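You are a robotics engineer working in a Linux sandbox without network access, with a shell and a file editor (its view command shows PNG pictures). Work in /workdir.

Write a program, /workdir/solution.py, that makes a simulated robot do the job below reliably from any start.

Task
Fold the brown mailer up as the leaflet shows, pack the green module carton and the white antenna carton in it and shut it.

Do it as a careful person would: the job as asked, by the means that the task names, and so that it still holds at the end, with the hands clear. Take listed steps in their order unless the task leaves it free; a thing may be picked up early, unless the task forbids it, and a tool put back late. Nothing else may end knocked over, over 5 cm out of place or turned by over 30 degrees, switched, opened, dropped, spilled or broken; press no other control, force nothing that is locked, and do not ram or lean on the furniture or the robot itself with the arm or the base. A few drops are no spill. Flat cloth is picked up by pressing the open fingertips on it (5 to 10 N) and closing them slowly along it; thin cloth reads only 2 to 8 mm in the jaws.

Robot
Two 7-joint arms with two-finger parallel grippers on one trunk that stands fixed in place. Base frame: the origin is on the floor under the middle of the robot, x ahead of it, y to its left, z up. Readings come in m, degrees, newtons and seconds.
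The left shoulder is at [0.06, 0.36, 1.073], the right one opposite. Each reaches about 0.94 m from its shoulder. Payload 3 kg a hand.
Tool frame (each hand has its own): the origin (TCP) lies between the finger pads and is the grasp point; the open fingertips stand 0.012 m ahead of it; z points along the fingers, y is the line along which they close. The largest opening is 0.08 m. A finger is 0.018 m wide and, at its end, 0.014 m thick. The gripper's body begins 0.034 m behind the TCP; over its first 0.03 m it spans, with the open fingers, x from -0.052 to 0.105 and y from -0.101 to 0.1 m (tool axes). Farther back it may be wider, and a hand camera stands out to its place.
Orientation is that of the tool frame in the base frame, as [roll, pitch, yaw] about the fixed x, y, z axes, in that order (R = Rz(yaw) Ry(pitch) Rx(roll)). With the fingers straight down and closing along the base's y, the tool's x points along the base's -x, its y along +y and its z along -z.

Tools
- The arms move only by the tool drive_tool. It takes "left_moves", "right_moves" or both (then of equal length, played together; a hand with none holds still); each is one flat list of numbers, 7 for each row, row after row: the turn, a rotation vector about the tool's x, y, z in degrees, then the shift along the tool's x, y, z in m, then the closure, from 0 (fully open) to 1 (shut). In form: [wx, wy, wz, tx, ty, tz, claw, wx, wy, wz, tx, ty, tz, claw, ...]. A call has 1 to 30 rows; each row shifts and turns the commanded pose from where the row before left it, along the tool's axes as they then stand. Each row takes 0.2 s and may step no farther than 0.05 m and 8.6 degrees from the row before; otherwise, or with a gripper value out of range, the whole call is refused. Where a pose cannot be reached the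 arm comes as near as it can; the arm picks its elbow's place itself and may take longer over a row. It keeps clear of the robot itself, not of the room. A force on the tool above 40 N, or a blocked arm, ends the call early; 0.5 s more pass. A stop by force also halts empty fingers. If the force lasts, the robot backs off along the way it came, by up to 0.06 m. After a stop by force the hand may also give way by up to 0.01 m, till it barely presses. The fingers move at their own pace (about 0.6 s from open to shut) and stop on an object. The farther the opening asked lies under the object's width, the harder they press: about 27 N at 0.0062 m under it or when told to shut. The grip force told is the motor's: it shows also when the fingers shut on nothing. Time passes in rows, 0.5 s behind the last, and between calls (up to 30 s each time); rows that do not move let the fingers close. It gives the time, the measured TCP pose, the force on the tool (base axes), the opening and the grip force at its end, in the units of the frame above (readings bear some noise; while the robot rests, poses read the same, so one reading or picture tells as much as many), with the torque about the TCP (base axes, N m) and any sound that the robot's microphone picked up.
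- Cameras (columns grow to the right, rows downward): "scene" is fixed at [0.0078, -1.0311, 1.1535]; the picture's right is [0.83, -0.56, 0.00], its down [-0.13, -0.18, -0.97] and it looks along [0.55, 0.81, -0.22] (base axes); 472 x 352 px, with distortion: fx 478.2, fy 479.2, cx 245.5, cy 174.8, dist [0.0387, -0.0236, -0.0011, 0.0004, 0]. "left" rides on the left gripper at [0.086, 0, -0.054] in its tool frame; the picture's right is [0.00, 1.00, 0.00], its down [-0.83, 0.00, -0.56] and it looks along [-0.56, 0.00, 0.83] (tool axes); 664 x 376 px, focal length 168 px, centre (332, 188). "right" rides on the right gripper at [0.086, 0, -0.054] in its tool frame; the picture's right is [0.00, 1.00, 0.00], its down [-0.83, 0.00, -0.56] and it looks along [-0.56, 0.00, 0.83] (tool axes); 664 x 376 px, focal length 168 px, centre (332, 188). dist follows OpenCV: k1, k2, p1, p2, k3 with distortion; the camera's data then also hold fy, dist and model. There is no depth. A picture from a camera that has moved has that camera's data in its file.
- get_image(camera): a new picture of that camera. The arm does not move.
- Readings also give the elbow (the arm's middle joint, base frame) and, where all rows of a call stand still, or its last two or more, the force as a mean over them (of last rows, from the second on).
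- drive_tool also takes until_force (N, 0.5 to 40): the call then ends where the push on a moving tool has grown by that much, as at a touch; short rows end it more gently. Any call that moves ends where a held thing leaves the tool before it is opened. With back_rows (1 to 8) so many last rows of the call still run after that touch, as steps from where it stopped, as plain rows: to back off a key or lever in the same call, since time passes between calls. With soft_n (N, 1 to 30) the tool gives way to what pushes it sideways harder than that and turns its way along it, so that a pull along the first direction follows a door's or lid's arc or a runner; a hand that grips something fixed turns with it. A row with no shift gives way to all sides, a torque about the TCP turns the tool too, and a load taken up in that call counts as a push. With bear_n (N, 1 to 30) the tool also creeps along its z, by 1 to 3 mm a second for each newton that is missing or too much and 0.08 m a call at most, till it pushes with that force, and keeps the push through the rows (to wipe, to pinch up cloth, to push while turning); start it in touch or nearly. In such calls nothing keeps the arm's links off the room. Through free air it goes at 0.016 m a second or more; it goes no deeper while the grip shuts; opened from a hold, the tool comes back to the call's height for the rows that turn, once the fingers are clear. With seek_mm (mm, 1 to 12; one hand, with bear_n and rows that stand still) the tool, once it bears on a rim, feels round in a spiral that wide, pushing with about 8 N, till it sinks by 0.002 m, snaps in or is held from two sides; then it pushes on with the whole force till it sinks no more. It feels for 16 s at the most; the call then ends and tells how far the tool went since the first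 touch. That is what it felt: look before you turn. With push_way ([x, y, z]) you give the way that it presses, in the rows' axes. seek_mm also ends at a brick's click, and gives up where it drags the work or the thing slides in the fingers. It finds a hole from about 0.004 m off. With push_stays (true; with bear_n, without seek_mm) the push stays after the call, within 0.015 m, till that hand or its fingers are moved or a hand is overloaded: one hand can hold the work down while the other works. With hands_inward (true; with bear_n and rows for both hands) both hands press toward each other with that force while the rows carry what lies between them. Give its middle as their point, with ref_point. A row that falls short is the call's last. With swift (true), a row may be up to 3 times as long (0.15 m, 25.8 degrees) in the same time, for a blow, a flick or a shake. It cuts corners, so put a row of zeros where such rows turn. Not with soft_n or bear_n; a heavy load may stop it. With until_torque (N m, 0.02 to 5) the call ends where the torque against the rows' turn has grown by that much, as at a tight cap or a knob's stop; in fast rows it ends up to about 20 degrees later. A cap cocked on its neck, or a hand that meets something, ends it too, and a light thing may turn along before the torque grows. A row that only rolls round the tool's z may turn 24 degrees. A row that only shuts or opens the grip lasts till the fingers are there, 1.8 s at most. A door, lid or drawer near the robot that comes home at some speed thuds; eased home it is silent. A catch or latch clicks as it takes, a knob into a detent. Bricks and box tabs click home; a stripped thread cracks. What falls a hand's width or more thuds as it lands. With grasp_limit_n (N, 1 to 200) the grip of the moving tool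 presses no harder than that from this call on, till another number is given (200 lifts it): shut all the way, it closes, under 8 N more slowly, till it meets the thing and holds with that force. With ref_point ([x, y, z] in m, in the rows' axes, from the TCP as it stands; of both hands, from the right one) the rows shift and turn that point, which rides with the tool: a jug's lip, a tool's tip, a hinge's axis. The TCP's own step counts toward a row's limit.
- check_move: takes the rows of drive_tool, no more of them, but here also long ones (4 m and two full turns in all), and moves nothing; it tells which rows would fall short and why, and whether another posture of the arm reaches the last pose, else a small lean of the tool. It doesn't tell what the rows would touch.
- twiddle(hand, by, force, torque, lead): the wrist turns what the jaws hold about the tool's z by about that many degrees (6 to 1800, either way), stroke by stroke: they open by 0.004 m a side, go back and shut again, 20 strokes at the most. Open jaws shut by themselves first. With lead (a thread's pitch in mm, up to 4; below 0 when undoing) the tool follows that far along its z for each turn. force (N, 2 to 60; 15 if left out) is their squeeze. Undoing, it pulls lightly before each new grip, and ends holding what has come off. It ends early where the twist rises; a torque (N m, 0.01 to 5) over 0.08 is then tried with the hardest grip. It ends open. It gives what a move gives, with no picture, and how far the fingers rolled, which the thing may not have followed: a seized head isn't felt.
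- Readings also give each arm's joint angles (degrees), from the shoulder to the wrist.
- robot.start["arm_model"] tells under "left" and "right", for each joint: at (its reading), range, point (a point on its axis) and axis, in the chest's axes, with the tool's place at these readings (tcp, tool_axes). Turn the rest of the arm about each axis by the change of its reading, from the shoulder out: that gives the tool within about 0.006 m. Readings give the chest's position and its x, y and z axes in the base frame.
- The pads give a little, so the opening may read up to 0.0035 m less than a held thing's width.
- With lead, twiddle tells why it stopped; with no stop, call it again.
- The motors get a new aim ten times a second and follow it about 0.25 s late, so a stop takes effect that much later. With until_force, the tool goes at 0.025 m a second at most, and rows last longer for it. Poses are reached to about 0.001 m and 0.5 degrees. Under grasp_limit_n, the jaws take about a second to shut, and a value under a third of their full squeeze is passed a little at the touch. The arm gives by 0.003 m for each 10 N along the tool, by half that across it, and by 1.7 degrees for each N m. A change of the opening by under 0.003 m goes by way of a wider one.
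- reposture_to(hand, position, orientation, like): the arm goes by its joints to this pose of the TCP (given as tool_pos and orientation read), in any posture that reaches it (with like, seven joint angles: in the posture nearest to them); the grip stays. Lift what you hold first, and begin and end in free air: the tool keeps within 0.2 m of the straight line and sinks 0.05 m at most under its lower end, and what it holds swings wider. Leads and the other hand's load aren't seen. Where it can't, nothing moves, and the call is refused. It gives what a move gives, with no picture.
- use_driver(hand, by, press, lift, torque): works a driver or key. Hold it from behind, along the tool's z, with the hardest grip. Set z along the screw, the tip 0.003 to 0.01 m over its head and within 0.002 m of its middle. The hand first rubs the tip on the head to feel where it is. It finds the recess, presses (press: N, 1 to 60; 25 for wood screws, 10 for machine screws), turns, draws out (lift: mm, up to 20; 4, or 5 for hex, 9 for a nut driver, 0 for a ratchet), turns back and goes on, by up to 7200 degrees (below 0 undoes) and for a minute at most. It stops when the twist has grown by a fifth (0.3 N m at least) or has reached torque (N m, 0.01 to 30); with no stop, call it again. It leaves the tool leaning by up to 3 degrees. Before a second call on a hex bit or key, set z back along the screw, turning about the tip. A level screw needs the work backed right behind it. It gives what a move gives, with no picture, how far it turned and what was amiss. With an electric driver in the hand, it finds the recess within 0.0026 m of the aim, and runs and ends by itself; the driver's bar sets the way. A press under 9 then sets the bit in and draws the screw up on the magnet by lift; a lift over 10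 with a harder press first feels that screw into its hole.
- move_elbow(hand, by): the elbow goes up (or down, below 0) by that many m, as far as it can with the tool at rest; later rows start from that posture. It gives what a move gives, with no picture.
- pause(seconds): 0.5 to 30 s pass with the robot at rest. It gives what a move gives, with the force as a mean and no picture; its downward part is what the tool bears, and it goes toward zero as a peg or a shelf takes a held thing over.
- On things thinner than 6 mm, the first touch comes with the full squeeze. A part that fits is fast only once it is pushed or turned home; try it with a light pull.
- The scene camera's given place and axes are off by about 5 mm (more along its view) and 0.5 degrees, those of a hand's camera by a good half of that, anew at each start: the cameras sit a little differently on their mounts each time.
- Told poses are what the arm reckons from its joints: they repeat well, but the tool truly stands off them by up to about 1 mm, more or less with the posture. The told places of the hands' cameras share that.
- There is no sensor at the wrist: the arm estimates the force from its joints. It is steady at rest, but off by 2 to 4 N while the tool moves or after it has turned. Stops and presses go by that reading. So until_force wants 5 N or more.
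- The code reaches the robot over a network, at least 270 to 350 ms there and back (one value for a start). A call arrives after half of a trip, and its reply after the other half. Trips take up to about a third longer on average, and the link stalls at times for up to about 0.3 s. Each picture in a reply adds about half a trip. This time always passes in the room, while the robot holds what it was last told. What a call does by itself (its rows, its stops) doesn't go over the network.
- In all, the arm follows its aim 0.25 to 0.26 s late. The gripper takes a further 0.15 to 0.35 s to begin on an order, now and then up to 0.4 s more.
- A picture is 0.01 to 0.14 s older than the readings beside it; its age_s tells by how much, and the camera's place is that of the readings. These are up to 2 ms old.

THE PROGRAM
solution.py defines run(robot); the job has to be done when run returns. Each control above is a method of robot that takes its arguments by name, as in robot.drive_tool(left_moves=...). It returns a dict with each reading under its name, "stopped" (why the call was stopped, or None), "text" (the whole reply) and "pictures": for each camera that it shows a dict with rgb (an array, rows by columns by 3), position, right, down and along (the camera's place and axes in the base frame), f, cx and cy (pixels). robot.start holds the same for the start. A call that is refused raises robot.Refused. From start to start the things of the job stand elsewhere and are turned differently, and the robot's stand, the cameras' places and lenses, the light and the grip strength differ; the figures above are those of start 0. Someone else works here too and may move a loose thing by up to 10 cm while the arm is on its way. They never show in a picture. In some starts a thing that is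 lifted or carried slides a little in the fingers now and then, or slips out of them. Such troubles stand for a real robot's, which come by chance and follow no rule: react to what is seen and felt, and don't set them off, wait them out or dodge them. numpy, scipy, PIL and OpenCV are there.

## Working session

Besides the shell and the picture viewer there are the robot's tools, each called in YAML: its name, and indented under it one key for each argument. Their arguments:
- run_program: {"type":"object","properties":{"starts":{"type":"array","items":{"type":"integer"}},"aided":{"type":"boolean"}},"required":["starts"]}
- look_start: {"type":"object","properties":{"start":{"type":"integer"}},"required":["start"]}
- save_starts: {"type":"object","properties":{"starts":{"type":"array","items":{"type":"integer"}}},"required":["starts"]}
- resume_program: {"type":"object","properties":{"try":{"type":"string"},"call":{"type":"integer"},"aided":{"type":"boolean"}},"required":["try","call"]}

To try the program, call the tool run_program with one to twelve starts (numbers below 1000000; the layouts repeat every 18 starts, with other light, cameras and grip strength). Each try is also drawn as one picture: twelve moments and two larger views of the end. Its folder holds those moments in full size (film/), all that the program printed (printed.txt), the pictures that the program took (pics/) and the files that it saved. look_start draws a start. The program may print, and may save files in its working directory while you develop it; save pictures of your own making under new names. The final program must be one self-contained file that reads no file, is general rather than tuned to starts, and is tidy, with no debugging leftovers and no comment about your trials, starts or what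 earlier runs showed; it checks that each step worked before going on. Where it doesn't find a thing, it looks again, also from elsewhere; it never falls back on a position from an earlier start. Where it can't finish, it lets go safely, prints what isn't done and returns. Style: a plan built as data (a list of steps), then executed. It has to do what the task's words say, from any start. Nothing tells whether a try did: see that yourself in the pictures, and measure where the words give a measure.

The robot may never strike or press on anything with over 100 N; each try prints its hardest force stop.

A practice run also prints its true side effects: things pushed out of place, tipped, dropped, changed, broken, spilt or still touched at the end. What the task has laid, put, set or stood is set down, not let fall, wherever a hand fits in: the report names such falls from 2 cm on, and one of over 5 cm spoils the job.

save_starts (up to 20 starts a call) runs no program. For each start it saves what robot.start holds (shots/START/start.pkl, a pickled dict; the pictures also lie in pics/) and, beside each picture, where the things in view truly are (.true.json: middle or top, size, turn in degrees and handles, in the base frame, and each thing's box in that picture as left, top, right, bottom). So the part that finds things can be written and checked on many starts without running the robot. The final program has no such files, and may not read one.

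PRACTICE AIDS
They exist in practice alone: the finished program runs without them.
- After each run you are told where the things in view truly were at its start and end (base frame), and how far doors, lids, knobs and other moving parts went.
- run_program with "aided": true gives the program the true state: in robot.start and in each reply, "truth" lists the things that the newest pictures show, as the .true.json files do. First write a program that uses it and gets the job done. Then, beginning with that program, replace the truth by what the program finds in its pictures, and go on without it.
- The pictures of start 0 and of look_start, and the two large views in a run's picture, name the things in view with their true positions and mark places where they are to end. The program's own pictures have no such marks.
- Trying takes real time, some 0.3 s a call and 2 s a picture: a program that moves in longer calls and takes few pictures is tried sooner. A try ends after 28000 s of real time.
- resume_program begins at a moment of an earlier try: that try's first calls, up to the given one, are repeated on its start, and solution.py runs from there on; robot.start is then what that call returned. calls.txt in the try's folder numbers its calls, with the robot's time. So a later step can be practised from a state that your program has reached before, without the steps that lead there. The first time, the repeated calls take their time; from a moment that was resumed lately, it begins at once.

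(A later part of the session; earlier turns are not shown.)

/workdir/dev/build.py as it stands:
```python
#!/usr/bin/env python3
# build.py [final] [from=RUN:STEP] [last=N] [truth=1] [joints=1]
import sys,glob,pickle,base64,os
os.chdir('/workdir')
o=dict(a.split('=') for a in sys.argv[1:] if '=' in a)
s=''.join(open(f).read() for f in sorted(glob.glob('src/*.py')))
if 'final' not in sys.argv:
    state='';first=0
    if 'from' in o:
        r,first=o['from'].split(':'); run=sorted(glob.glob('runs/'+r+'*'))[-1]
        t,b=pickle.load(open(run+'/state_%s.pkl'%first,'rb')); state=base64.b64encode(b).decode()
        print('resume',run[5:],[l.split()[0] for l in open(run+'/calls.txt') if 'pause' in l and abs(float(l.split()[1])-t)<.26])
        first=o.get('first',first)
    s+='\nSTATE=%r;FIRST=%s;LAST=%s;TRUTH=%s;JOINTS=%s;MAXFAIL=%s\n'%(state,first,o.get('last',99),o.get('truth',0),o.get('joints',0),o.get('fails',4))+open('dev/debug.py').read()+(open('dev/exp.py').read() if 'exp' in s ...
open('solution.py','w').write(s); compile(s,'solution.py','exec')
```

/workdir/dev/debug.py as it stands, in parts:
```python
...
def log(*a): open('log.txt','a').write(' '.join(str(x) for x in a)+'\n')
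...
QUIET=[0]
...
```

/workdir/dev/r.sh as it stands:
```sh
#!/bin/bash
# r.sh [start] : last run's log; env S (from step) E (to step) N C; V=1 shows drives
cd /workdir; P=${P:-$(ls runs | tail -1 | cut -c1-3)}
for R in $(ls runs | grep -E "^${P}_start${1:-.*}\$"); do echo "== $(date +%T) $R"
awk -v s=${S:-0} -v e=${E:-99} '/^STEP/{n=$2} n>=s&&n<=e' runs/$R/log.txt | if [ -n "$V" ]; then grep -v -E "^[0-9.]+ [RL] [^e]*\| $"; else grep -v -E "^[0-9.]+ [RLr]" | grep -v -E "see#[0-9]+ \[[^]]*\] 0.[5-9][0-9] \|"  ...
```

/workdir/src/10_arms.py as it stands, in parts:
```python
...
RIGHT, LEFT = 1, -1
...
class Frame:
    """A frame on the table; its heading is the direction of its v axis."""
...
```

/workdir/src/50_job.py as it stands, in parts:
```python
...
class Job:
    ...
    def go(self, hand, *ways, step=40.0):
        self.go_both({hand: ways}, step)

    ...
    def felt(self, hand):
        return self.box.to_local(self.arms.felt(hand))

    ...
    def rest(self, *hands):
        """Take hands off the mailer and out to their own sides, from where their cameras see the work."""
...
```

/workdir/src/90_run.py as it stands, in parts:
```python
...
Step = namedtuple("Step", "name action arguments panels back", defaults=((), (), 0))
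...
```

run_program:
  starts: [1,14,7,0]
  aided: true

```text
start 1: the program ran to its end; ended at 132 s after 81 calls; force stops 1, the hardest at 40 N; side effects: trial box is still touched; picture: runs/063_start1/film.png
truly, at the start (base frame, m): brown mailer middle [0.418, -0.086, 0.741], turned -128.0 degrees; green module carton middle [0.541, 0.238, 0.749], turned -109.0 degrees; brown mailer inside top [0.421, -0.088, 0.743], turned -128.0 degrees; white antenna carton middle [0.549, -0.38, 0.749], turned -175.0 degrees; brown mailer right lid wing middle [0.497, -0.287, 0.741], turned to 0.0 degrees (shut 90.0, open 0.0); mailer leaflet middle [0.848, 0.081, 0.873], turned -89.0 degrees; brown mailer tuck flap middle [0.633, -0.253, 0.741], turned to -0.0 degrees (shut 90.0, open 0.0); brown mailer lid middle [0.564, -0.199, 0.741], turned to 0.0 degrees (shut 90.0, open 0.0); brown mailer right back ear middle [0.415, -0.239, 0.741], turned to 0.0 degrees (shut 90.0, open 0.0); brown mailer back wall middle [0.492, -0.143, 0.741], turned to -0.0 degrees (shut 90.0, open 0.0); red test plug middle [0.559, -0.5, 0.746], turned 90.0 degrees; brown mailer left inner wall middle [0.541, 0.071, 0.741], turned to 0.0 degrees (shut 90.0, open 0.0); brown mailer left lid wing middle [0.632, -0.113, 0.741], turned to 0.0 degrees (shut 90.0, open 0.0); brown mailer left wall top middle [0.52, 0.044, 0.741], turned to 0.0 degrees (shut 90.0, open 0.0); red test plug middle [0.559, -0.54, 0.746], turned 90.0 degrees; brown mailer right outer wall middle [0.338, -0.188, 0.741], turned to 0.0 degrees (shut 90.0, open 0.0)
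truly, at the end (base frame, m): brown mailer middle [0.428, 0.005, 0.741], turned -92.0 degrees; green module carton middle [0.575, 0.316, 0.749], turned 0.0 degrees; brown mailer inside top [0.432, 0.005, 0.743], turned -92.0 degrees; white antenna carton middle [0.549, -0.38, 0.749], turned -175.0 degrees; brown mailer back wall middle [0.521, 0.003, 0.742], turned to 0.0 degrees (shut 90.0, open 0.0); brown mailer right outer wall middle [0.424, -0.125, 0.742], turned to 0.0 degrees (shut 90.0, open 0.0); brown mailer right back ear middle [0.516, -0.12, 0.742], turned to 0.1 degrees (shut 90.0, open 0.0); brown mailer right wall top middle [0.423, -0.159, 0.742], turned to 0.0 degrees (shut 90.0, open 0.0); brown mailer front wall middle [0.335, 0.008, 0.742], turned to 0.0 degrees (shut 90.0, open 0.0); brown mailer right front ear middle [0.333, -0.114, 0.742], turned to 0.1 degrees (shut 90.0, open 0.0); brown mailer right inner wall middle [0.422, -0.194, 0.742], turned to 0.0 degrees (shut 90.0, open 0.0); brown mailer lid middle [0.613, 0.0, 0.742], turned to -0.0 degrees (shut 90.0, open 0.0); brown mailer right lid wing middle [0.61, -0.111, 0.742], turned to 0.0 degrees (shut 90.0, open 0.0); brown mailer left outer wall middle [0.432, 0.135, 0.741], turned to -0.0 degrees (shut 90.0, open 0.0); brown mailer left back ear middle [0.523, 0.125, 0.742], turned to 0.0 degrees (shut 90.0, open 0.0); brown mailer left front ear middle [0.34, 0.13, 0.742], turned to 0.1 degrees (shut 90.0, open 0.0)
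truly, parts that move: brown mailer right lid wing turns from 90 (shut) to 0 (open) degrees: 0 at the start, 0 to 0 on the way, 0 at the end; brown mailer tuck flap turns from 90 (shut) to 0 (open) degrees: -0 at the start, -0 to -0 on the way, -0 at the end; brown mailer lid turns from 90 (shut) to 0 (open) degrees: 0 at the start, 0 to 0 on the way, -0 at the end; brown mailer right back ear turns from 90 (shut) to 0 (open) degrees: 0 at the start, 0 to 0.1 on the way, 0.1 at the end; brown mailer back wall turns from 90 (shut) to 0 (open) degrees: -0 at the start, -0 to -0 on the way, 0 at the end; brown mailer left inner wall turns from 90 (shut) to 0 (open) degrees: 0 at the start, 0 to 0 on the way, 0 at the end; brown mailer left lid wing turns from 90 (shut) to 0 (open) degrees: 0 at the start, 0 to 0.9 on the way, 0.9 at the end; brown mailer left wall top turns from 90 (shut) to 0 (open) degrees: 0 at the start, 0 to 0 on the way, 0 at the end
Trouble in 'raise the front wall': stopped in row 1 (right hand): the force on the tool passed its limit at 40 N (the readings are from after the stop); the commanded pose is now the measured one
Trouble in drawing back: right hand out of reach, approached as far as the arm can: row 5 (row 5: the arm would meet the other arm; short by 0.006 m and 1.0 degrees)
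Trouble in drawing back: right hand out of reach, approached as far as the arm can: row 1 (row 1: the arm would meet the other arm; short by 0.009 m and 0.0 degrees)
Trouble in drawing back: right hand out of reach, approached as far as the arm can: row 1 (row 1: the arm would meet the other arm; short by 0.011 m and 0.0 degrees)
Not done: make room; lay the blank square; keep the room clear; raise the front wall; raise the back wall; fold the back wall; fold the front wall; fold the right back ear; fold the right front ear; fold the left back ear; fold the left front ear; set the back wall upright; keep the room clear; lock the right side wall; lock the left side wall; pack the green module carton; pack the white antenna carton; fold the tuck flap; fold the right wing; fold the left wing; shut the lid; end

start 14: the program ran to its end; ended at 702 s after 515 calls; force stops 1, the hardest at 40 N; side effects: none; picture: runs/063_start14/film.png
truly, at the start (base frame, m): brown mailer middle [0.566, 0.126, 0.741], turned 57.0 degrees; green module carton middle [0.509, 0.427, 0.749], turned 52.0 degrees; brown mailer inside top [0.563, 0.128, 0.743], turned 57.0 degrees; white antenna carton middle [0.394, -0.137, 0.749], turned -97.0 degrees; brown mailer right lid wing middle [0.47, 0.319, 0.741], turned to 0.0 degrees (shut 90.0, open 0.0); brown mailer right back ear middle [0.556, 0.279, 0.741], turned to 0.0 degrees (shut 90.0, open 0.0); blue test plug middle [0.559, 0.555, 0.746], turned 90.0 degrees; blue test plug middle [0.559, 0.595, 0.746], turned 90.0 degrees; brown mailer right inner wall middle [0.674, 0.294, 0.741], turned to 0.0 degrees (shut 90.0, open 0.0); brown mailer right wall top middle [0.656, 0.265, 0.741], turned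 to 0.0 degrees (shut 90.0, open 0.0); brown mailer right outer wall middle [0.637, 0.235, 0.741], turned to 0.0 degrees (shut 90.0, open 0.0); grey test plug middle [0.559, 0.615, 0.746], turned 90.0 degrees; brown mailer lid middle [0.411, 0.226, 0.741], turned to 0.0 degrees (shut 90.0, open 0.0); blue test lead middle [0.68, 0.575, 0.743]; brown mailer tuck flap middle [0.338, 0.274, 0.741], turned to -0.0 degrees (shut 90.0, open 0.0); brown mailer back wall middle [0.488, 0.177, 0.741], turned to -0.0 degrees (shut 90.0, open 0.0)
truly, at the end (base frame, m): brown mailer middle [0.428, -0.033, 0.742], turned -86.0 degrees; green module carton middle [0.509, 0.427, 0.749], turned 52.0 degrees; brown mailer inside top [0.432, -0.033, 0.743], turned -86.0 degrees; white antenna carton middle [0.52, -0.329, 0.749], turned -180.0 degrees; red test plug middle [0.559, -0.4, 0.746], turned 90.0 degrees; red test plug middle [0.559, -0.44, 0.746], turned 90.0 degrees; brown mailer right inner wall middle [0.443, -0.232, 0.742], turned to -0.1 degrees (shut 90.0, open 0.0); brown mailer right back ear middle [0.529, -0.148, 0.742], turned to 0.6 degrees (shut 90.0, open 0.0); brown mailer right wall top middle [0.441, -0.198, 0.742], turned to 0.1 degrees (shut 90.0, open 0.0); red test lead middle [0.681, -0.42, 0.743]; brown mailer right lid wing middle [0.621, -0.129, 0.742], turned to 0.2 degrees (shut 90.0, open 0.0); brown mailer right outer wall middle [0.438, -0.163, 0.742], turned to 0.1 degrees (shut 90.0, open 0.0); brown mailer left inner wall middle [0.413, 0.165, 0.743], turned to 0.5 degrees (shut 90.0, open 0.0); yellow test lead middle [0.681, -0.48, 0.743]; brown mailer left back ear middle [0.51, 0.096, 0.742], turned to 1.0 degrees (shut 90.0, open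 0.0); brown mailer left lid wing middle [0.604, 0.091, 0.742], turned to 1.1 degrees (shut 90.0, open 0.0)
truly, parts that move: brown mailer right lid wing turns from 90 (shut) to 0 (open) degrees: 0 at the start, 0 to 1.2 on the way, 0.2 at the end; brown mailer right back ear turns from 90 (shut) to 0 (open) degrees: 0 at the start, 0 to 1.1 on the way, 0.6 at the end; brown mailer right inner wall turns from 90 (shut) to 0 (open) degrees: 0 at the start, -0.2 to 0.3 on the way, -0.1 at the end; brown mailer right wall top turns from 90 (shut) to 0 (open) degrees: 0 at the start, 0 to 0.3 on the way, 0.1 at the end; brown mailer right outer wall turns from 90 (shut) to 0 (open) degrees: 0 at the start, -0.2 to 0.2 on the way, 0.1 at the end; brown mailer lid turns from 90 (shut) to 0 (open) degrees: 0 at the start, -0.3 to 0.2 on the way, 0.1 at the end; brown mailer tuck flap turns from 90 (shut) to 0 (open) degrees: -0 at the start, -0 to -0 on the way, 0 at the end; brown mailer back wall turns from 90 (shut) to 0 (open) degrees: -0 at the start, -0.2 to 0.2 on the way, -0 at the end
Trouble in 'lay the blank square': the blank does not follow the fingers
Trouble in 'lay the blank square': the blank does not follow the fingers
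Trouble in 'lay the blank square': the blank does not follow the fingers
Trouble in 'lay the blank square': the blank does not follow the fingers

start 7: the program ran to its end; ended at 691 s after 495 calls; force stops 4, the hardest at 40 N; side effects: none; picture: runs/063_start7/film.png
truly, at the start (base frame, m): brown mailer middle [0.639, -0.016, 0.741], turned 59.0 degrees; green module carton middle [0.729, 0.291, 0.749], turned 126.0 degrees; brown mailer inside top [0.635, -0.014, 0.743], turned 59.0 degrees; white antenna carton middle [0.777, -0.305, 0.749], turned -127.0 degrees; brown mailer right lid wing middle [0.535, 0.174, 0.741], turned to 0.0 degrees (shut 90.0, open 0.0); brown mailer right back ear middle [0.622, 0.136, 0.741], turned to 0.0 degrees (shut 90.0, open 0.0); brown mailer lid middle [0.48, 0.078, 0.741], turned to 0.0 degrees (shut 90.0, open 0.0); brown mailer tuck flap middle [0.404, 0.123, 0.741], turned to -0.0 degrees (shut 90.0, open 0.0); blue test plug middle [0.709, 0.405, 0.746], turned 90.0 degrees; green test plug middle [0.709, -0.71, 0.746], turned 90.0 degrees; brown mailer right inner wall middle [0.74, 0.156, 0.741], turned to 0.0 degrees (shut 90.0, open 0.0); green test plug middle [0.709, -0.67, 0.746], turned 90.0 degrees; brown mailer right wall top middle [0.722, 0.126, 0.741], turned to 0.0 degrees (shut 90.0, open 0.0); yellow test plug middle [0.709, -0.65, 0.746], turned 90.0 degrees; brown mailer right outer wall middle [0.705, 0.096, 0.741], turned to 0.0 degrees (shut 90.0, open 0.0); brown mailer back wall middle [0.558, 0.032, 0.741], turned to -0.0 degrees (shut 90.0, open 0.0)
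truly, at the end (base frame, m): brown mailer middle [0.464, -0.02, 0.742], turned -86.0 degrees; green module carton middle [0.729, 0.291, 0.749], turned 126.0 degrees; brown mailer inside top [0.468, -0.02, 0.743], turned -86.0 degrees; white antenna carton middle [0.777, -0.305, 0.749], turned -127.0 degrees; brown mailer right inner wall middle [0.479, -0.219, 0.742], turned to 0.2 degrees (shut 90.0, open 0.0); brown mailer right wall top middle [0.477, -0.184, 0.742], turned to 0.2 degrees (shut 90.0, open 0.0); brown mailer left inner wall middle [0.449, 0.179, 0.742], turned to 0.6 degrees (shut 90.0, open 0.0); brown mailer right back ear middle [0.565, -0.135, 0.742], turned to 0.1 degrees (shut 90.0, open 0.0); brown mailer right outer wall middle [0.474, -0.15, 0.742], turned to 0.1 degrees (shut 90.0, open 0.0); brown mailer left wall top middle [0.451, 0.144, 0.742], turned to 0.6 degrees (shut 90.0, open 0.0); brown mailer left back ear middle [0.546, 0.109, 0.742], turned to 0.6 degrees (shut 90.0, open 0.0); brown mailer right lid wing middle [0.657, -0.116, 0.742], turned to 0.0 degrees (shut 90.0, open 0.0); brown mailer left lid wing middle [0.64, 0.104, 0.742], turned to 0.6 degrees (shut 90.0, open 0.0); brown mailer left outer wall middle [0.454, 0.11, 0.742], turned to 0.1 degrees (shut 90.0, open 0.0); brown mailer right front ear middle [0.382, -0.149, 0.742], turned to 0.2 degrees (shut 90.0, open 0.0); brown mailer left front ear middle [0.363, 0.095, 0.741], turned to 0.2 degrees (shut 90.0, open 0.0)
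truly, parts that move: brown mailer right lid wing turns from 90 (shut) to 0 (open) degrees: 0 at the start, 0 to 0.9 on the way, 0 at the end; brown mailer right back ear turns from 90 (shut) to 0 (open) degrees: 0 at the start, 0 to 1.3 on the way, 0.1 at the end; brown mailer lid turns from 90 (shut) to 0 (open) degrees: 0 at the start, -0.3 to 0.1 on the way, 0 at the end; brown mailer tuck flap turns from 90 (shut) to 0 (open) degrees: -0 at the start, -0 to 0.1 on the way, 0.1 at the end; brown mailer right inner wall turns from 90 (shut) to 0 (open) degrees: 0 at the start, -0.1 to 0.3 on the way, 0.2 at the end; brown mailer right wall top turns from 90 (shut) to 0 (open) degrees: 0 at the start, -0.1 to 0.4 on the way, 0.2 at the end; brown mailer right outer wall turns from 90 (shut) to 0 (open) degrees: 0 at the start, -0.2 to 0.3 on the way, 0.1 at the end; brown mailer back wall turns from 90 (shut) to 0 (open) degrees: -0 at the start, -0.2 to 0.2 on the way, 0 at the end
Trouble in 'lay the blank square': the blank does not follow the fingers
Trouble in 'lay the blank square': the blank does not follow the fingers
Trouble in 'lay the blank square': the blank does not follow the fingers
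Trouble in 'lay the blank square': the blank does not follow the fingers

start 0: the program ran to its end; ended at 101 s after 68 calls; force stops 0; side effects: trial box is still touched; picture: runs/063_start0/film.png
truly, at the start (base frame, m): brown mailer middle [0.443, 0.05, 0.741], turned -77.0 degrees; green module carton middle [0.665, 0.307, 0.749], turned -151.0 degrees; brown mailer inside top [0.447, 0.051, 0.743], turned -77.0 degrees; white antenna carton middle [0.76, -0.343, 0.749], turned 175.0 degrees; brown mailer left lid wing middle [0.597, 0.201, 0.741], turned to 0.0 degrees (shut 90.0, open 0.0); brown mailer left back ear middle [0.503, 0.19, 0.741], turned to 0.0 degrees (shut 90.0, open 0.0); green test plug middle [0.609, -0.61, 0.746], turned 90.0 degrees; green test plug middle [0.609, -0.57, 0.746], turned 90.0 degrees; brown mailer lid middle [0.622, 0.093, 0.741], turned to -0.0 degrees (shut 90.0, open 0.0); brown mailer back wall middle [0.533, 0.072, 0.741], turned to -0.0 degrees (shut 90.0, open 0.0); brown mailer left outer wall middle [0.413, 0.176, 0.741], turned to 0.0 degrees (shut 90.0, open 0.0); yellow test plug middle [0.609, -0.55, 0.746], turned 90.0 degrees; brown mailer left wall top middle [0.404, 0.21, 0.741], turned to 0.0 degrees (shut 90.0, open 0.0); brown mailer left inner wall middle [0.396, 0.244, 0.741], turned to 0.0 degrees (shut 90.0, open 0.0); brown mailer tuck flap middle [0.708, 0.113, 0.741], turned to -0.0 degrees (shut 90.0, open 0.0); yellow test plug middle [0.609, -0.51, 0.746], turned 90.0 degrees
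truly, at the end (base frame, m): brown mailer middle [0.463, 0.0, 0.741], turned -89.0 degrees; brown mailer inside top [0.467, 0.0, 0.743], turned -89.0 degrees; white antenna carton middle [0.76, -0.343, 0.749], turned 175.0 degrees; brown mailer front wall middle [0.37, -0.001, 0.742], turned to 0.0 degrees (shut 90.0, open 0.0); brown mailer right outer wall middle [0.464, -0.13, 0.742], turned to 0.1 degrees (shut 90.0, open 0.0); brown mailer back wall middle [0.556, 0.001, 0.741], turned to 0.0 degrees (shut 90.0, open 0.0); brown mailer right front ear middle [0.372, -0.123, 0.742], turned to 0.0 degrees (shut 90.0, open 0.0); brown mailer right back ear middle [0.556, -0.121, 0.742], turned to 0.1 degrees (shut 90.0, open 0.0); brown mailer right wall top middle [0.465, -0.165, 0.742], turned to -0.0 degrees (shut 90.0, open 0.0); brown mailer right inner wall middle [0.465, -0.199, 0.742], turned to 0.0 degrees (shut 90.0, open 0.0); brown mailer lid middle [0.647, 0.002, 0.742], turned to -0.0 degrees (shut 90.0, open 0.0); brown mailer right lid wing middle [0.649, -0.108, 0.742], turned to 0.1 degrees (shut 90.0, open 0.0); brown mailer left outer wall middle [0.461, 0.13, 0.742], turned to 0.3 degrees (shut 90.0, open 0.0); brown mailer left back ear middle [0.553, 0.124, 0.742], turned to 0.2 degrees (shut 90.0, open 0.0); brown mailer left front ear middle [0.37, 0.121, 0.742], turned to 0.0 degrees (shut 90.0, open 0.0); brown mailer left wall top middle [0.461, 0.165, 0.742], turned to -0.0 degrees (shut 90.0, open 0.0)
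truly, parts that move: brown mailer left lid wing turns from 90 (shut) to 0 (open) degrees: 0 at the start, 0 to 0 on the way, 0 at the end; brown mailer left back ear turns from 90 (shut) to 0 (open) degrees: 0 at the start, 0 to 0.2 on the way, 0.2 at the end; brown mailer lid turns from 90 (shut) to 0 (open) degrees: -0 at the start, -0 to -0 on the way, -0 at the end; brown mailer back wall turns from 90 (shut) to 0 (open) degrees: -0 at the start, -0 to -0 on the way, 0 at the end; brown mailer left outer wall turns from 90 (shut) to 0 (open) degrees: 0 at the start, 0 to 0.3 on the way, 0.3 at the end; brown mailer left wall top turns from 90 (shut) to 0 (open) degrees: 0 at the start, 0 to 0 on the way, -0 at the end; brown mailer left inner wall turns from 90 (shut) to 0 (open) degrees: 0 at the start, 0 to 0 on the way, 0 at the end; brown mailer tuck flap turns from 90 (shut) to 0 (open) degrees: -0 at the start, -0 to -0 on the way, -0 at the end
Trouble in 'raise the front wall': right hand out of reach, approached as far as the arm can: row 13 (row 13: the arm would meet the other arm; short by 0.004 m and 0.0 degrees)
Trouble in drawing back: right hand out of reach, approached as far as the arm can: row 1 (row 1: the arm would meet the other arm; short by 0.015 m and 0.0 degrees)
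Trouble in drawing back: right hand out of reach, approached as far as the arm can: row 1 (row 1: the arm would meet the other arm; short by 0.015 m and 0.0 degrees)
Trouble in drawing back: right hand out of reach, approached as far as the arm can: row 1 (row 1: the arm would meet the other arm; short by 0.015 m and 0.0 degrees)
Not done: make room; lay the blank square; keep the room clear; raise the front wall; raise the back wall; fold the back wall; fold the front wall; fold the right back ear; fold the right front ear; fold the left back ear; fold the left front ear; set the back wall upright; keep the room clear; lock the right side wall; lock the left side wall; pack the green module carton; pack the white antenna carton; fold the tuck flap; fold the right wing; fold the left wing; shut the lid; end
```

```bash
cd /workdir && dev/r.sh
```

```text
== 05:40:10 063_start0
 ;S0@2 ;S1@31 ;S2@34 ;S3@55 ;S4@58
FAIL Trouble('right hand out of reach, approached as far as the arm can: row 13 (row 13: the arm would meet the other arm; short by 0.004 m and 0.0 degrees)') [[32, 46, 9, 98, 12, 58, -150], [56, 15, -8, 150, 14, 16, 35]] snap 25 
== 05:40:10 063_start1
 ;S0@2 ;S1@29 carton#3 green [541.6 239.7 70.9] 0.86 [ 0.6 1.7 -0.1] ;S2@64 see#6 [427.9 6.5 -1.8] 0.94 ERR [-0.1 1.5 0.2]  ;S3@88 ;S4@91
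FAIL Trouble('stopped in row 1 (right hand): the force on the tool passed its limit at 40 N (the readings are from after the stop); the commanded pose is now the measured one' [[28, 43, 14, 105, 8, 55, -147], [48, 21, 4, 154, 1, 6, 53]] snap 26 
== 05:40:10 063_start14
 ;S0@2 ;S1@30 carton#2 green [509.8 412.6 -26.3] 0.54 [ 0.8 -14.4 -78.3] carton#4 white [ 393.4 -137.2 83.3] 0.99 [-0.6 -0.2 0.3] ;S2@62
FAIL Trouble('the blank does not follow the fingers') [[8, 6, -6, 135, 32, 42, -113], [12, 6, -10, 135, 32, 42, -113]] snap 56  ;S1@203 carton#20 green [509.9 410. -30.8] 0.57 [ 0.9 -17. -82.8] ;S2@206
FAIL Trouble('the blank does not follow the fingers') [[4, 6, -1, 136, 31, 42, -112], [9, 6, -7, 135, 32, 42, -113]] snap 107  ;S1@329 carton#37 green [509.6 410. -30.6] 0.57 [ 0.6 -17. -82.6] ;S2@332
FAIL Trouble('the blank does not follow the fingers') [[14, 6, -12, 136, 33, 42, -113], [5, 6, -3, 136, 31, 42, -112]] snap 158  ;S1@452 carton#54 green [509.6 409.8 -31.4] 0.55 [ 0.6 -17.2 -83.4] ;S2@455 see#62 [427.3 -31.5 4.4] 0.76 ERR [-0.6 1.5 -0.3] 
FAIL Trouble('the blank does not follow the fingers') [[8, 6, -6, 135, 32, 42, -113], [14, 6, -12, 135, 33, 43, -113]] snap 209  ;S1@578 carton#71 green [505.4 415.2 -17.8] 0.64 [ -3.6 -11.8 -69.8] ;S2@581
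FAIL Trouble('the blank does not follow the fingers') [[1, 6, 2, 136, 31, 42, -112], [9, 6, -7, 136, 32, 42, -113]] snap 260 
== 05:40:10 063_start7
 ;S0@2 ;S1@32 ;S2@36
FAIL Trouble('the blank does not follow the fingers') [[-3, 6, 5, 136, 30, 42, -111], [8, 6, -5, 135, 32, 42, -113]] snap 55  ;S1@178 ;S2@181
FAIL Trouble('the blank does not follow the fingers') [[6, 6, -4, 136, 32, 42, -112], [12, 6, -10, 135, 33, 42, -113]] snap 106  ;S1@306 ;S2@309
FAIL Trouble('the blank does not follow the fingers') [[13, 6, -11, 135, 33, 42, -113], [2, 6, 1, 136, 31, 42, -112]] snap 157  ;S1@436 carton#53 green [731.1 291.7 125.8] 0.69 [ 2.1 0.7 -0.2] ;S2@440
FAIL Trouble('the blank does not follow the fingers') [[5, 6, -3, 135, 32, 42, -113], [8, 6, -5, 136, 32, 42, -113]] snap 208  ;S1@565 carton#70 green [731.2 291.6 125.9] 0.69 [ 2.2 0.6 -0.1] ;S2@568
FAIL Trouble('the blank does not follow the fingers') [[14, 7, -12, 135, 33, 42, -113], [13, 6, -10, 136, 33, 42, -113]] snap 259 
```

```bash
cd /workdir && grep -n "" runs/063_start7/log.txt | sed -n 10,52p | cut -c1-200; echo; grep -A40 "^STEP 4" runs/063_start0/log.txt | tail -12| cut -c1-220;  grep -A60 "^STEP 4" runs/063_start1/log.txt | tail -22| cut -c1-180
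```

```text
10:   see#4 [639.7 -15.8 149.4] 0.74 | 
11:42.0 R -148 140 6 -90 0 0 0 L 148 140 6 -270 0 0 0 | 
12:44.9 R -136 137 2 -90 0 0 0 L 136 137 2 -270 0 0 0 | 
13:51.4 R -38 261 2 -151 0 0 0 err [-1.1  4.3  0. ] L 89 29 2 -331 0 0 0 err [ 0.9 -2.   1.8] | box=(540,-63,742,92,0)
14:53.6 R -148 140 42 -90 0 0 0 L 148 140 42 -270 0 0 0 err [-1.6  0.3  0.2] | box=(552,-59,742,92,0)
15:57.9 L 25 356 170 -178 -1 20 80 R 45 -244 170 2 1 -20 80 | 
16:60.0 reposture 1 [-0.   0.1 -0.3 -0.1  0.1 -0. ] [7, 6, -5, 135, 32, 42, -112]
17:   see#5 [553.  -58.1  92.2] 0.83 | 
18:65.8 R 148 140 61 90 0 0 0 L -148 140 61 -90 0 0 0 err [-1.6  0.6  0.7] | 
19:   see#6 [552.8 -59.5  92.1] 0.69 | 
20:69.0 R 148 140 6 90 0 0 0 L -148 140 6 -90 0 0 0 | 
21:72.0 R 136 137 1 90 0 0 0 L -136 137 1 -90 0 0 0 | 
22:77.5 R 51 -78 1 -2 0 0 0 err [58.5 54.6  0.8 29.1 -0.3 -0.4] L 61 193 1 -182 0 0 0 err [-79.1  25.8  -0.1  29.3   0.1  -0. ] | box=(478,-48,742,34,0) stopped in row 23 (left hand): the force on the
23:79.8 R 148 140 41 90 0 0 0 L -148 140 41 -90 0 0 0 | box=(480,-46,742,33,0)
24:82.5 L -247 228 170 -118 -18 9 80 R 281 -57 170 62 18 -9 80 | 
25:84.1 reposture -1 [ 0.1 -0.3  0.4  0.1  0.2  0.1] [-3, 6, 5, 136, 30, 42, -111]
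26:   see#7 [479.7 -44.6  32.5] 0.84 | 
27:88.2 R 148 140 62 90 0 0 0 L -148 140 62 -90 0 0 0 | 
28:   see#8 [479.7 -45.5  32.4] 0.73 | 
29:91.4 R 148 140 7 90 0 0 0 L -148 140 7 -90 0 0 0 | 
30:94.3 R 136 137 2 90 0 0 0 L -136 137 2 -90 0 0 0 | 
31:97.9 R 141 59 2 58 0 0 0 err [ 3.4 -1.3 -0.3] L -83 201 2 -122 0 0 0 err [-2.6  2.5 -0.1] | box=(461,-21,741,5,0)
32:100.2 R 148 140 42 90 0 0 0 L -148 140 42 -90 0 0 0 | box=(467,-32,741,5,0)
33:102.6 L -300 90 170 -90 -20 0 80 R 300 90 170 90 20 0 80 err [-1.2  0.6  0.1] | 
34:   see#9 [467.5 -30.9   4.6] 0.88 | 
35:106.3 R 148 140 61 90 0 0 0 L -148 140 61 -90 0 0 0 | 
36:   see#10 [467.5 -31.7   4.5] 0.69 | 
37:109.5 R 148 140 6 90 0 0 0 L -148 140 6 -90 0 0 0 | 
38:112.4 R 136 137 1 90 0 0 0 L -136 137 1 -90 0 0 0 | 
39:114.7 R 111 129 1 85 0 0 0 err [ 2.   5.2  0.6  1.5 -0.2  0.2] L -153 150 1 -95 0 0 0 err [-6.5 -2.1  0.   1.7 -0.1 -0.1] | box=(463,-20,742,6,0) stopped in row 8 (left hand): the force on the tool
40:117.0 R 148 140 41 90 0 0 0 L -148 140 41 -90 0 0 0 | 
41:119.4 L -298 102 170 -92 -20 1 80 R 301 78 170 88 20 -1 80 | 
42:   see#11 [464.8 -19.7   6. ] 0.86 | 
43:123.0 R 148 140 62 90 0 0 0 L -148 140 62 -90 0 0 0 | 
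44:   see#12 [464.8 -20.1   6. ] 0.70 | 
45:126.5 R 148 140 7 90 0 0 0 L -148 140 7 -90 0 0 0 | 
46:129.3 R 136 137 2 90 0 0 0 L -136 137 2 -90 0 0 0 | 
47:131.4 R 126 128 2 84 0 0 0 err [ 2.8  0.  -0.6] L -137 155 2 -96 0 0 0 err [-1.5  1.2  0.2] | box=(463,-17,742,4,0)
48:133.7 R 148 140 42 90 0 0 0 L -148 140 42 -90 0 0 0 | box=(468,-30,742,4,0)
49:136.0 L -300 90 170 -90 -20 0 80 R 300 90 170 90 20 0 80 | 
50:137.6 reposture 1 [-0.2 -0.1  0.5 -0.1  0.1 -0. ] [5, 6, -3, 136, 31, 42, -112]
51:   see#13 [468.8 -29.5   3.8] 0.89 | 
52:141.6 R 148 140 61 90 0 0 0 L -148 140 61 -90 0 0 0 | 

90.3 R 58 -106 47 0 0 2 0 err [ 0.5 -3.2 -2.7] L 48 16 -1 -180 0 27 0 err [0.6 5.4 8.4] | box=(463,0,741,1,0)
FAIL Trouble('right hand out of reach, approached as far as the arm can: row 13 (row 13: the arm would meet the other arm; short by 0.004 m and 0.0 degrees)') [[32, 46, 9, 98, 12, 58, -150], [56, 15, -8, 150, 14, 16, 35]
   snap 25 
92.6 R 59 -109 44 0 0 2 0 | 
93.6 R 59 -109 44 0 0 2 0 | 
94.6 R 59 -108 89 0 0 2 0 err [ -0.3  -1.7 -45.1] | 
95.6 R 58 -109 44 0 0 2 0 | 
96.6 R 58 -109 44 0 0 2 0 | 
97.6 R 59 -108 89 0 0 2 0 err [ -0.1  -1.6 -45. ] | 
98.7 R 59 -109 44 0 0 2 0 | 
99.7 R 59 -109 44 0 0 2 0 | 
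100.7 R 59 -108 89 0 0 2 0 err [ -0.2  -1.6 -45. ] | 
104.6 L 48 20 50 -180 0 27 0 err [ 1.4  0.4 -0.5] | 
106.1 L 48 20 15 -180 0 27 0 | 
108.7 L 48 20 -1 -180 0 27 0 err [ 0.3 -0.2  8.2] | 
110.9 R 58 -140 3 0 0 2 0 | 
112.3 R 58 -140 2 0 0 2 0 | 
113.6 R 58 -138 2 0 0 2 0 err [-0.  -1.7 -0.7] | 
114.6 R 58 -137 2 0 0 2 0 | 
115.6 R 58 -136 2 0 0 2 0 | 
116.6 R 58 -134 2 0 0 2 0 err [-0.5 -1.2 -0.6] | 
117.9 R 58 -133 2 0 0 2 0 err [-0.1 -1.3 -0.8] w14.0 |  stopped in row 1 (right hand): the force on the tool passed its limit at 40 N (the readings are from
FAIL Trouble('stopped in row 1 (right hand): the force on the tool passed its limit at 40 N (the readings are from after the stop); the commanded pose is now the measured one' [[28
   snap 26 
120.4 R 58 -134 1 0 0 2 0 | 
121.5 R 58 -134 1 0 0 2 0 | 
123.1 R 58 -133 46 0 0 2 0 | 
125.0 R 302 142 170 92 20 1 80 err [-195.  -218.9  -48.1  -73.2  -15.9    1.2] w17.1 | 
127.0 R 107 -77 122 19 4 2 80 | 
128.0 R 107 -77 122 19 4 2 80 | 
129.0 R 110 -76 167 19 4 2 80 err [ -3.1  -1.9 -39.5] | 
130.0 R 107 -78 127 18 4 2 80 | 
131.0 R 107 -78 127 18 4 2 80 | 
132.1 R 110 -76 172 18 4 2 80 err [ -3.2  -1.4 -44.9] | 
```

```bash
cd /workdir && cat > dev/exp.py <<'E'
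def _exp(j):
    QUIET[0]=1
    A=j.arms; out=[]; j.box=Frame(460,0,0); rng=np.random.default_rng(int(j.robot.start['left_tool_pos'][0]*1e4))
    j.rest(LEFT,RIGHT)
    L=[(48,20,120,180,0,27,0),(48,20,120,180,-15,27,0),(-60,93,120,180,-21,21,0),(-50,-61,160,-90,-30,0,0),(-95,-38,160,0,0,-8,0),(0,0,120,0,0,0,0),(0,0,120,-90,0,0,0),(-93,-10,180,90,-85,0,50)]
    for l in [L[i] for i in rng.permutation(8)[:5]]:
        try:
            j.go(LEFT,l)
            for k in range(4):
                yaw=rng.choice([0,90,45]); lean=rng.uniform(-10,25),rng.uniform(-25,25); v=l[1]+rng.uniform(-140,100); z=l[2]+rng.uniform(-20,100)
                far=(l[0]+330,v,z,yaw,*lean,0)
                j.go(RIGHT,far)
                try: j.go(RIGHT,(l[0]-40,v,z,yaw,*lean,0),step=14)
                except Trouble as e:
                    out.append((str(e),A.reading['left_joint angles'],A.reading['right_joint angles'],j.felt(LEFT),j.felt(RIGHT)))
                    pickle.dump(out,open('trips.pkl','wb'))
                j.go(RIGHT,far)
        except Trouble as e: log(e)
        try: j.rest(LEFT,RIGHT)
        except Exception as e: log(e)
PLAN=[Step('exp',_exp)]
E
python3 dev/build.py exp
```

```text
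(no output)
```

run_program:
  starts: [0,7,2]
  aided: true

```text
start 0: the program ran to its end; ended at 236 s after 70 calls; force stops 9, the hardest at 56 N; side effects: none; picture: runs/064_start0/film.png
truly, at the start (base frame, m): brown mailer middle [0.443, 0.05, 0.741], turned -77.0 degrees; green module carton middle [0.665, 0.307, 0.749], turned -151.0 degrees; brown mailer inside top [0.447, 0.051, 0.743], turned -77.0 degrees; white antenna carton middle [0.76, -0.343, 0.749], turned 175.0 degrees; brown mailer left lid wing middle [0.597, 0.201, 0.741], turned to 0.0 degrees (shut 90.0, open 0.0); brown mailer left back ear middle [0.503, 0.19, 0.741], turned to 0.0 degrees (shut 90.0, open 0.0); green test plug middle [0.609, -0.61, 0.746], turned 90.0 degrees; green test plug middle [0.609, -0.57, 0.746], turned 90.0 degrees; brown mailer lid middle [0.622, 0.093, 0.741], turned to -0.0 degrees (shut 90.0, open 0.0); brown mailer back wall middle [0.533, 0.072, 0.741], turned to -0.0 degrees (shut 90.0, open 0.0); brown mailer left outer wall middle [0.413, 0.176, 0.741], turned to 0.0 degrees (shut 90.0, open 0.0); yellow test plug middle [0.609, -0.55, 0.746], turned 90.0 degrees; brown mailer left wall top middle [0.404, 0.21, 0.741], turned to 0.0 degrees (shut 90.0, open 0.0); brown mailer left inner wall middle [0.396, 0.244, 0.741], turned to 0.0 degrees (shut 90.0, open 0.0); brown mailer tuck flap middle [0.708, 0.113, 0.741], turned to -0.0 degrees (shut 90.0, open 0.0); yellow test plug middle [0.609, -0.51, 0.746], turned 90.0 degrees
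truly, at the end (base frame, m): brown mailer middle [0.443, 0.05, 0.741], turned -77.0 degrees; green module carton middle [0.665, 0.307, 0.749], turned -151.0 degrees; brown mailer inside top [0.447, 0.051, 0.743], turned -77.0 degrees; white antenna carton middle [0.76, -0.343, 0.749], turned 175.0 degrees; brown mailer left lid wing middle [0.597, 0.201, 0.741], turned to 0.0 degrees (shut 90.0, open 0.0); brown mailer left back ear middle [0.503, 0.19, 0.741], turned to 0.0 degrees (shut 90.0, open 0.0); red test plug middle [0.609, -0.45, 0.746], turned 90.0 degrees; brown mailer left inner wall middle [0.396, 0.244, 0.741], turned to 0.0 degrees (shut 90.0, open 0.0); brown mailer right inner wall middle [0.489, -0.144, 0.741], turned to 0.0 degrees (shut 90.0, open 0.0); brown mailer left wall top middle [0.404, 0.21, 0.741], turned to 0.0 degrees (shut 90.0, open 0.0); red test plug middle [0.609, -0.49, 0.746], turned 90.0 degrees; brown mailer left outer wall middle [0.413, 0.176, 0.741], turned to 0.0 degrees (shut 90.0, open 0.0); blue test plug middle [0.609, 0.505, 0.746], turned 90.0 degrees; yellow test plug middle [0.609, -0.51, 0.746], turned 90.0 degrees; brown mailer right wall top middle [0.481, -0.11, 0.741], turned to 0.0 degrees (shut 90.0, open 0.0); brown mailer lid middle [0.622, 0.093, 0.741], turned to -0.0 degrees (shut 90.0, open 0.0)
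truly, parts that move: brown mailer left lid wing turns from 90 (shut) to 0 (open) degrees: 0 at the start, 0 to 0 on the way, 0 at the end; brown mailer left back ear turns from 90 (shut) to 0 (open) degrees: 0 at the start, 0 to 0 on the way, 0 at the end; brown mailer lid turns from 90 (shut) to 0 (open) degrees: -0 at the start, -0 to -0 on the way, -0 at the end; brown mailer back wall turns from 90 (shut) to 0 (open) degrees: -0 at the start, -0 to -0 on the way, -0 at the end; brown mailer left outer wall turns from 90 (shut) to 0 (open) degrees: 0 at the start, 0 to 0 on the way, 0 at the end; brown mailer left wall top turns from 90 (shut) to 0 (open) degrees: 0 at the start, 0 to 0 on the way, 0 at the end; brown mailer left inner wall turns from 90 (shut) to 0 (open) degrees: 0 at the start, 0 to 0 on the way, 0 at the end; brown mailer tuck flap turns from 90 (shut) to 0 (open) degrees: -0 at the start, -0 to -0 on the way, -0 at the end
The mailer is folded, packed and shut.

start 7: the program ran to its end; ended at 294 s after 81 calls; force stops 7, the hardest at 59 N; side effects: none; picture: runs/064_start7/film.png
truly, at the start (base frame, m): brown mailer middle [0.639, -0.016, 0.741], turned 59.0 degrees; green module carton middle [0.729, 0.291, 0.749], turned 126.0 degrees; brown mailer inside top [0.635, -0.014, 0.743], turned 59.0 degrees; white antenna carton middle [0.777, -0.305, 0.749], turned -127.0 degrees; brown mailer right lid wing middle [0.535, 0.174, 0.741], turned to 0.0 degrees (shut 90.0, open 0.0); brown mailer right back ear middle [0.622, 0.136, 0.741], turned to 0.0 degrees (shut 90.0, open 0.0); brown mailer lid middle [0.48, 0.078, 0.741], turned to 0.0 degrees (shut 90.0, open 0.0); brown mailer tuck flap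 middle [0.404, 0.123, 0.741], turned to -0.0 degrees (shut 90.0, open 0.0); blue test plug middle [0.709, 0.405, 0.746], turned 90.0 degrees; green test plug middle [0.709, -0.71, 0.746], turned 90.0 degrees; brown mailer right inner wall middle [0.74, 0.156, 0.741], turned to 0.0 degrees (shut 90.0, open 0.0); green test plug middle [0.709, -0.67, 0.746], turned 90.0 degrees; brown mailer right wall top middle [0.722, 0.126, 0.741], turned to 0.0 degrees (shut 90.0, open 0.0); yellow test plug middle [0.709, -0.65, 0.746], turned 90.0 degrees; brown mailer right outer wall middle [0.705, 0.096, 0.741], turned to 0.0 degrees (shut 90.0, open 0.0); brown mailer back wall middle [0.558, 0.032, 0.741], turned to -0.0 degrees (shut 90.0, open 0.0)
truly, at the end (base frame, m): brown mailer middle [0.639, -0.016, 0.741], turned 59.0 degrees; green module carton middle [0.729, 0.291, 0.749], turned 126.0 degrees; brown mailer inside top [0.635, -0.014, 0.743], turned 59.0 degrees; white antenna carton middle [0.777, -0.305, 0.749], turned -127.0 degrees; brown mailer left inner wall middle [0.537, -0.187, 0.741], turned to 0.0 degrees (shut 90.0, open 0.0); brown mailer right lid wing middle [0.535, 0.174, 0.741], turned to 0.0 degrees (shut 90.0, open 0.0); brown mailer left wall top middle [0.555, -0.158, 0.741], turned to 0.0 degrees (shut 90.0, open 0.0); brown mailer left front ear middle [0.655, -0.168, 0.741], turned to -0.0 degrees (shut 90.0, open 0.0); brown mailer left outer wall middle [0.573, -0.128, 0.741], turned to 0.0 degrees (shut 90.0, open 0.0); brown mailer right back ear middle [0.622, 0.136, 0.741], turned to 0.0 degrees (shut 90.0, open 0.0); blue test plug middle [0.709, 0.405, 0.746], turned 90.0 degrees; blue test plug middle [0.709, 0.445, 0.746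], turned 90.0 degrees; grey test plug middle [0.709, 0.465, 0.746], turned 90.0 degrees; brown mailer right inner wall middle [0.74, 0.156, 0.741], turned to 0.0 degrees (shut 90.0, open 0.0); brown mailer left back ear middle [0.497, -0.074, 0.741], turned to 0.0 degrees (shut 90.0, open 0.0); brown mailer lid middle [0.48, 0.078, 0.741], turned to 0.0 degrees (shut 90.0, open 0.0)
truly, parts that move: brown mailer right lid wing turns from 90 (shut) to 0 (open) degrees: 0 at the start, 0 to 0 on the way, 0 at the end; brown mailer right back ear turns from 90 (shut) to 0 (open) degrees: 0 at the start, 0 to 0 on the way, 0 at the end; brown mailer lid turns from 90 (shut) to 0 (open) degrees: 0 at the start, 0 to 0 on the way, 0 at the end; brown mailer tuck flap turns from 90 (shut) to 0 (open) degrees: -0 at the start, -0 to -0 on the way, -0 at the end; brown mailer right inner wall turns from 90 (shut) to 0 (open) degrees: 0 at the start, 0 to 0 on the way, 0 at the end; brown mailer right wall top turns from 90 (shut) to 0 (open) degrees: 0 at the start, 0 to 0 on the way, 0 at the end; brown mailer right outer wall turns from 90 (shut) to 0 (open) degrees: 0 at the start, 0 to 0 on the way, 0 at the end; brown mailer back wall turns from 90 (shut) to 0 (open) degrees: -0 at the start, -0 to -0 on the way, -0 at the end
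The mailer is folded, packed and shut.

start 2: the program ran to its end; ended at 265 s after 71 calls; force stops 6, the hardest at 56 N; side effects: none; picture: runs/064_start2/film.png
truly, at the start (base frame, m): brown mailer middle [0.489, -0.091, 0.741], turned -81.0 degrees; green module carton middle [0.684, 0.345, 0.749], turned 178.0 degrees; brown mailer inside top [0.493, -0.091, 0.743], turned -81.0 degrees; white antenna carton middle [0.594, -0.328, 0.749], turned -107.0 degrees; brown mailer right wall top middle [0.515, -0.254, 0.741], turned to 0.0 degrees (shut 90.0, open 0.0); brown mailer right outer wall middle [0.51, -0.22, 0.741], turned to 0.0 degrees (shut 90.0, open 0.0); brown mailer right inner wall middle [0.521, -0.288, 0.741], turned to 0.0 degrees (shut 90.0, open 0.0); brown mailer right back ear middle [0.599, -0.198, 0.741], turned to 0.0 degrees (shut 90.0, open 0.0); brown mailer right front ear middle [0.418, -0.227, 0.741], turned to -0.0 degrees (shut 90.0, open 0.0); brown mailer back wall middle [0.581, -0.077, 0.741], turned to -0.0 degrees (shut 90.0, open 0.0); brown mailer front wall middle [0.397, -0.106, 0.741], turned to 0.0 degrees (shut 90.0, open 0.0); brown mailer left inner wall middle [0.457, 0.105, 0.741], turned to 0.0 degrees (shut 90.0, open 0.0); brown mailer right lid wing middle [0.69, -0.171, 0.741], turned to 0.0 degrees (shut 90.0, open 0.0); brown mailer left wall top middle [0.463, 0.071, 0.741], turned to 0.0 degrees (shut 90.0, open 0.0); brown mailer left back ear middle [0.56, 0.044, 0.741], turned to 0.0 degrees (shut 90.0, open 0.0); brown mailer left outer wall middle [0.468, 0.037, 0.741], turned to 0.0 degrees (shut 90.0, open 0.0)
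truly, at the end (base frame, m): brown mailer middle [0.489, -0.091, 0.741], turned -81.0 degrees; green module carton middle [0.684, 0.345, 0.749], turned 178.0 degrees; brown mailer inside top [0.493, -0.091, 0.743], turned -81.0 degrees; white antenna carton middle [0.594, -0.328, 0.749], turned -107.0 degrees; brown mailer right inner wall middle [0.521, -0.288, 0.741], turned to 0.0 degrees (shut 90.0, open 0.0); brown mailer right wall top middle [0.515, -0.254, 0.741], turned to 0.0 degrees (shut 90.0, open 0.0); brown mailer right outer wall middle [0.51, -0.22, 0.741], turned to 0.0 degrees (shut 90.0, open 0.0); brown mailer right back ear middle [0.599, -0.198, 0.741], turned to 0.0 degrees (shut 90.0, open 0.0); brown mailer right front ear middle [0.418, -0.227, 0.741], turned to -0.0 degrees (shut 90.0, open 0.0); blue test plug middle [0.659, 0.455, 0.746], turned 90.0 degrees; brown mailer right lid wing middle [0.69, -0.171, 0.741], turned to 0.0 degrees (shut 90.0, open 0.0); blue test plug middle [0.659, 0.495, 0.746], turned 90.0 degrees; red test plug middle [0.659, -0.5, 0.746], turned 90.0 degrees; brown mailer left inner wall middle [0.457, 0.105, 0.741], turned to 0.0 degrees (shut 90.0, open 0.0); brown mailer back wall middle [0.581, -0.077, 0.741], turned to -0.0 degrees (shut 90.0, open 0.0); grey test plug middle [0.659, 0.515, 0.746], turned 90.0 degrees
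truly, parts that move: brown mailer right wall top turns from 90 (shut) to 0 (open) degrees: 0 at the start, 0 to 0 on the way, 0 at the end; brown mailer right outer wall turns from 90 (shut) to 0 (open) degrees: 0 at the start, 0 to 0 on the way, 0 at the end; brown mailer right inner wall turns from 90 (shut) to 0 (open) degrees: 0 at the start, 0 to 0 on the way, 0 at the end; brown mailer right back ear turns from 90 (shut) to 0 (open) degrees: 0 at the start, 0 to 0 on the way, 0 at the end; brown mailer right front ear turns from 90 (shut) to 0 (open) degrees: -0 at the start, -0 to -0 on the way, -0 at the end; brown mailer back wall turns from 90 (shut) to 0 (open) degrees: -0 at the start, -0 to -0 on the way, -0 at the end; brown mailer front wall turns from 90 (shut) to 0 (open) degrees: 0 at the start, 0 to 0 on the way, 0 at the end; brown mailer left inner wall turns from 90 (shut) to 0 (open) degrees: 0 at the start, 0 to 0 on the way, 0 at the end
The mailer is folded, packed and shut.
```

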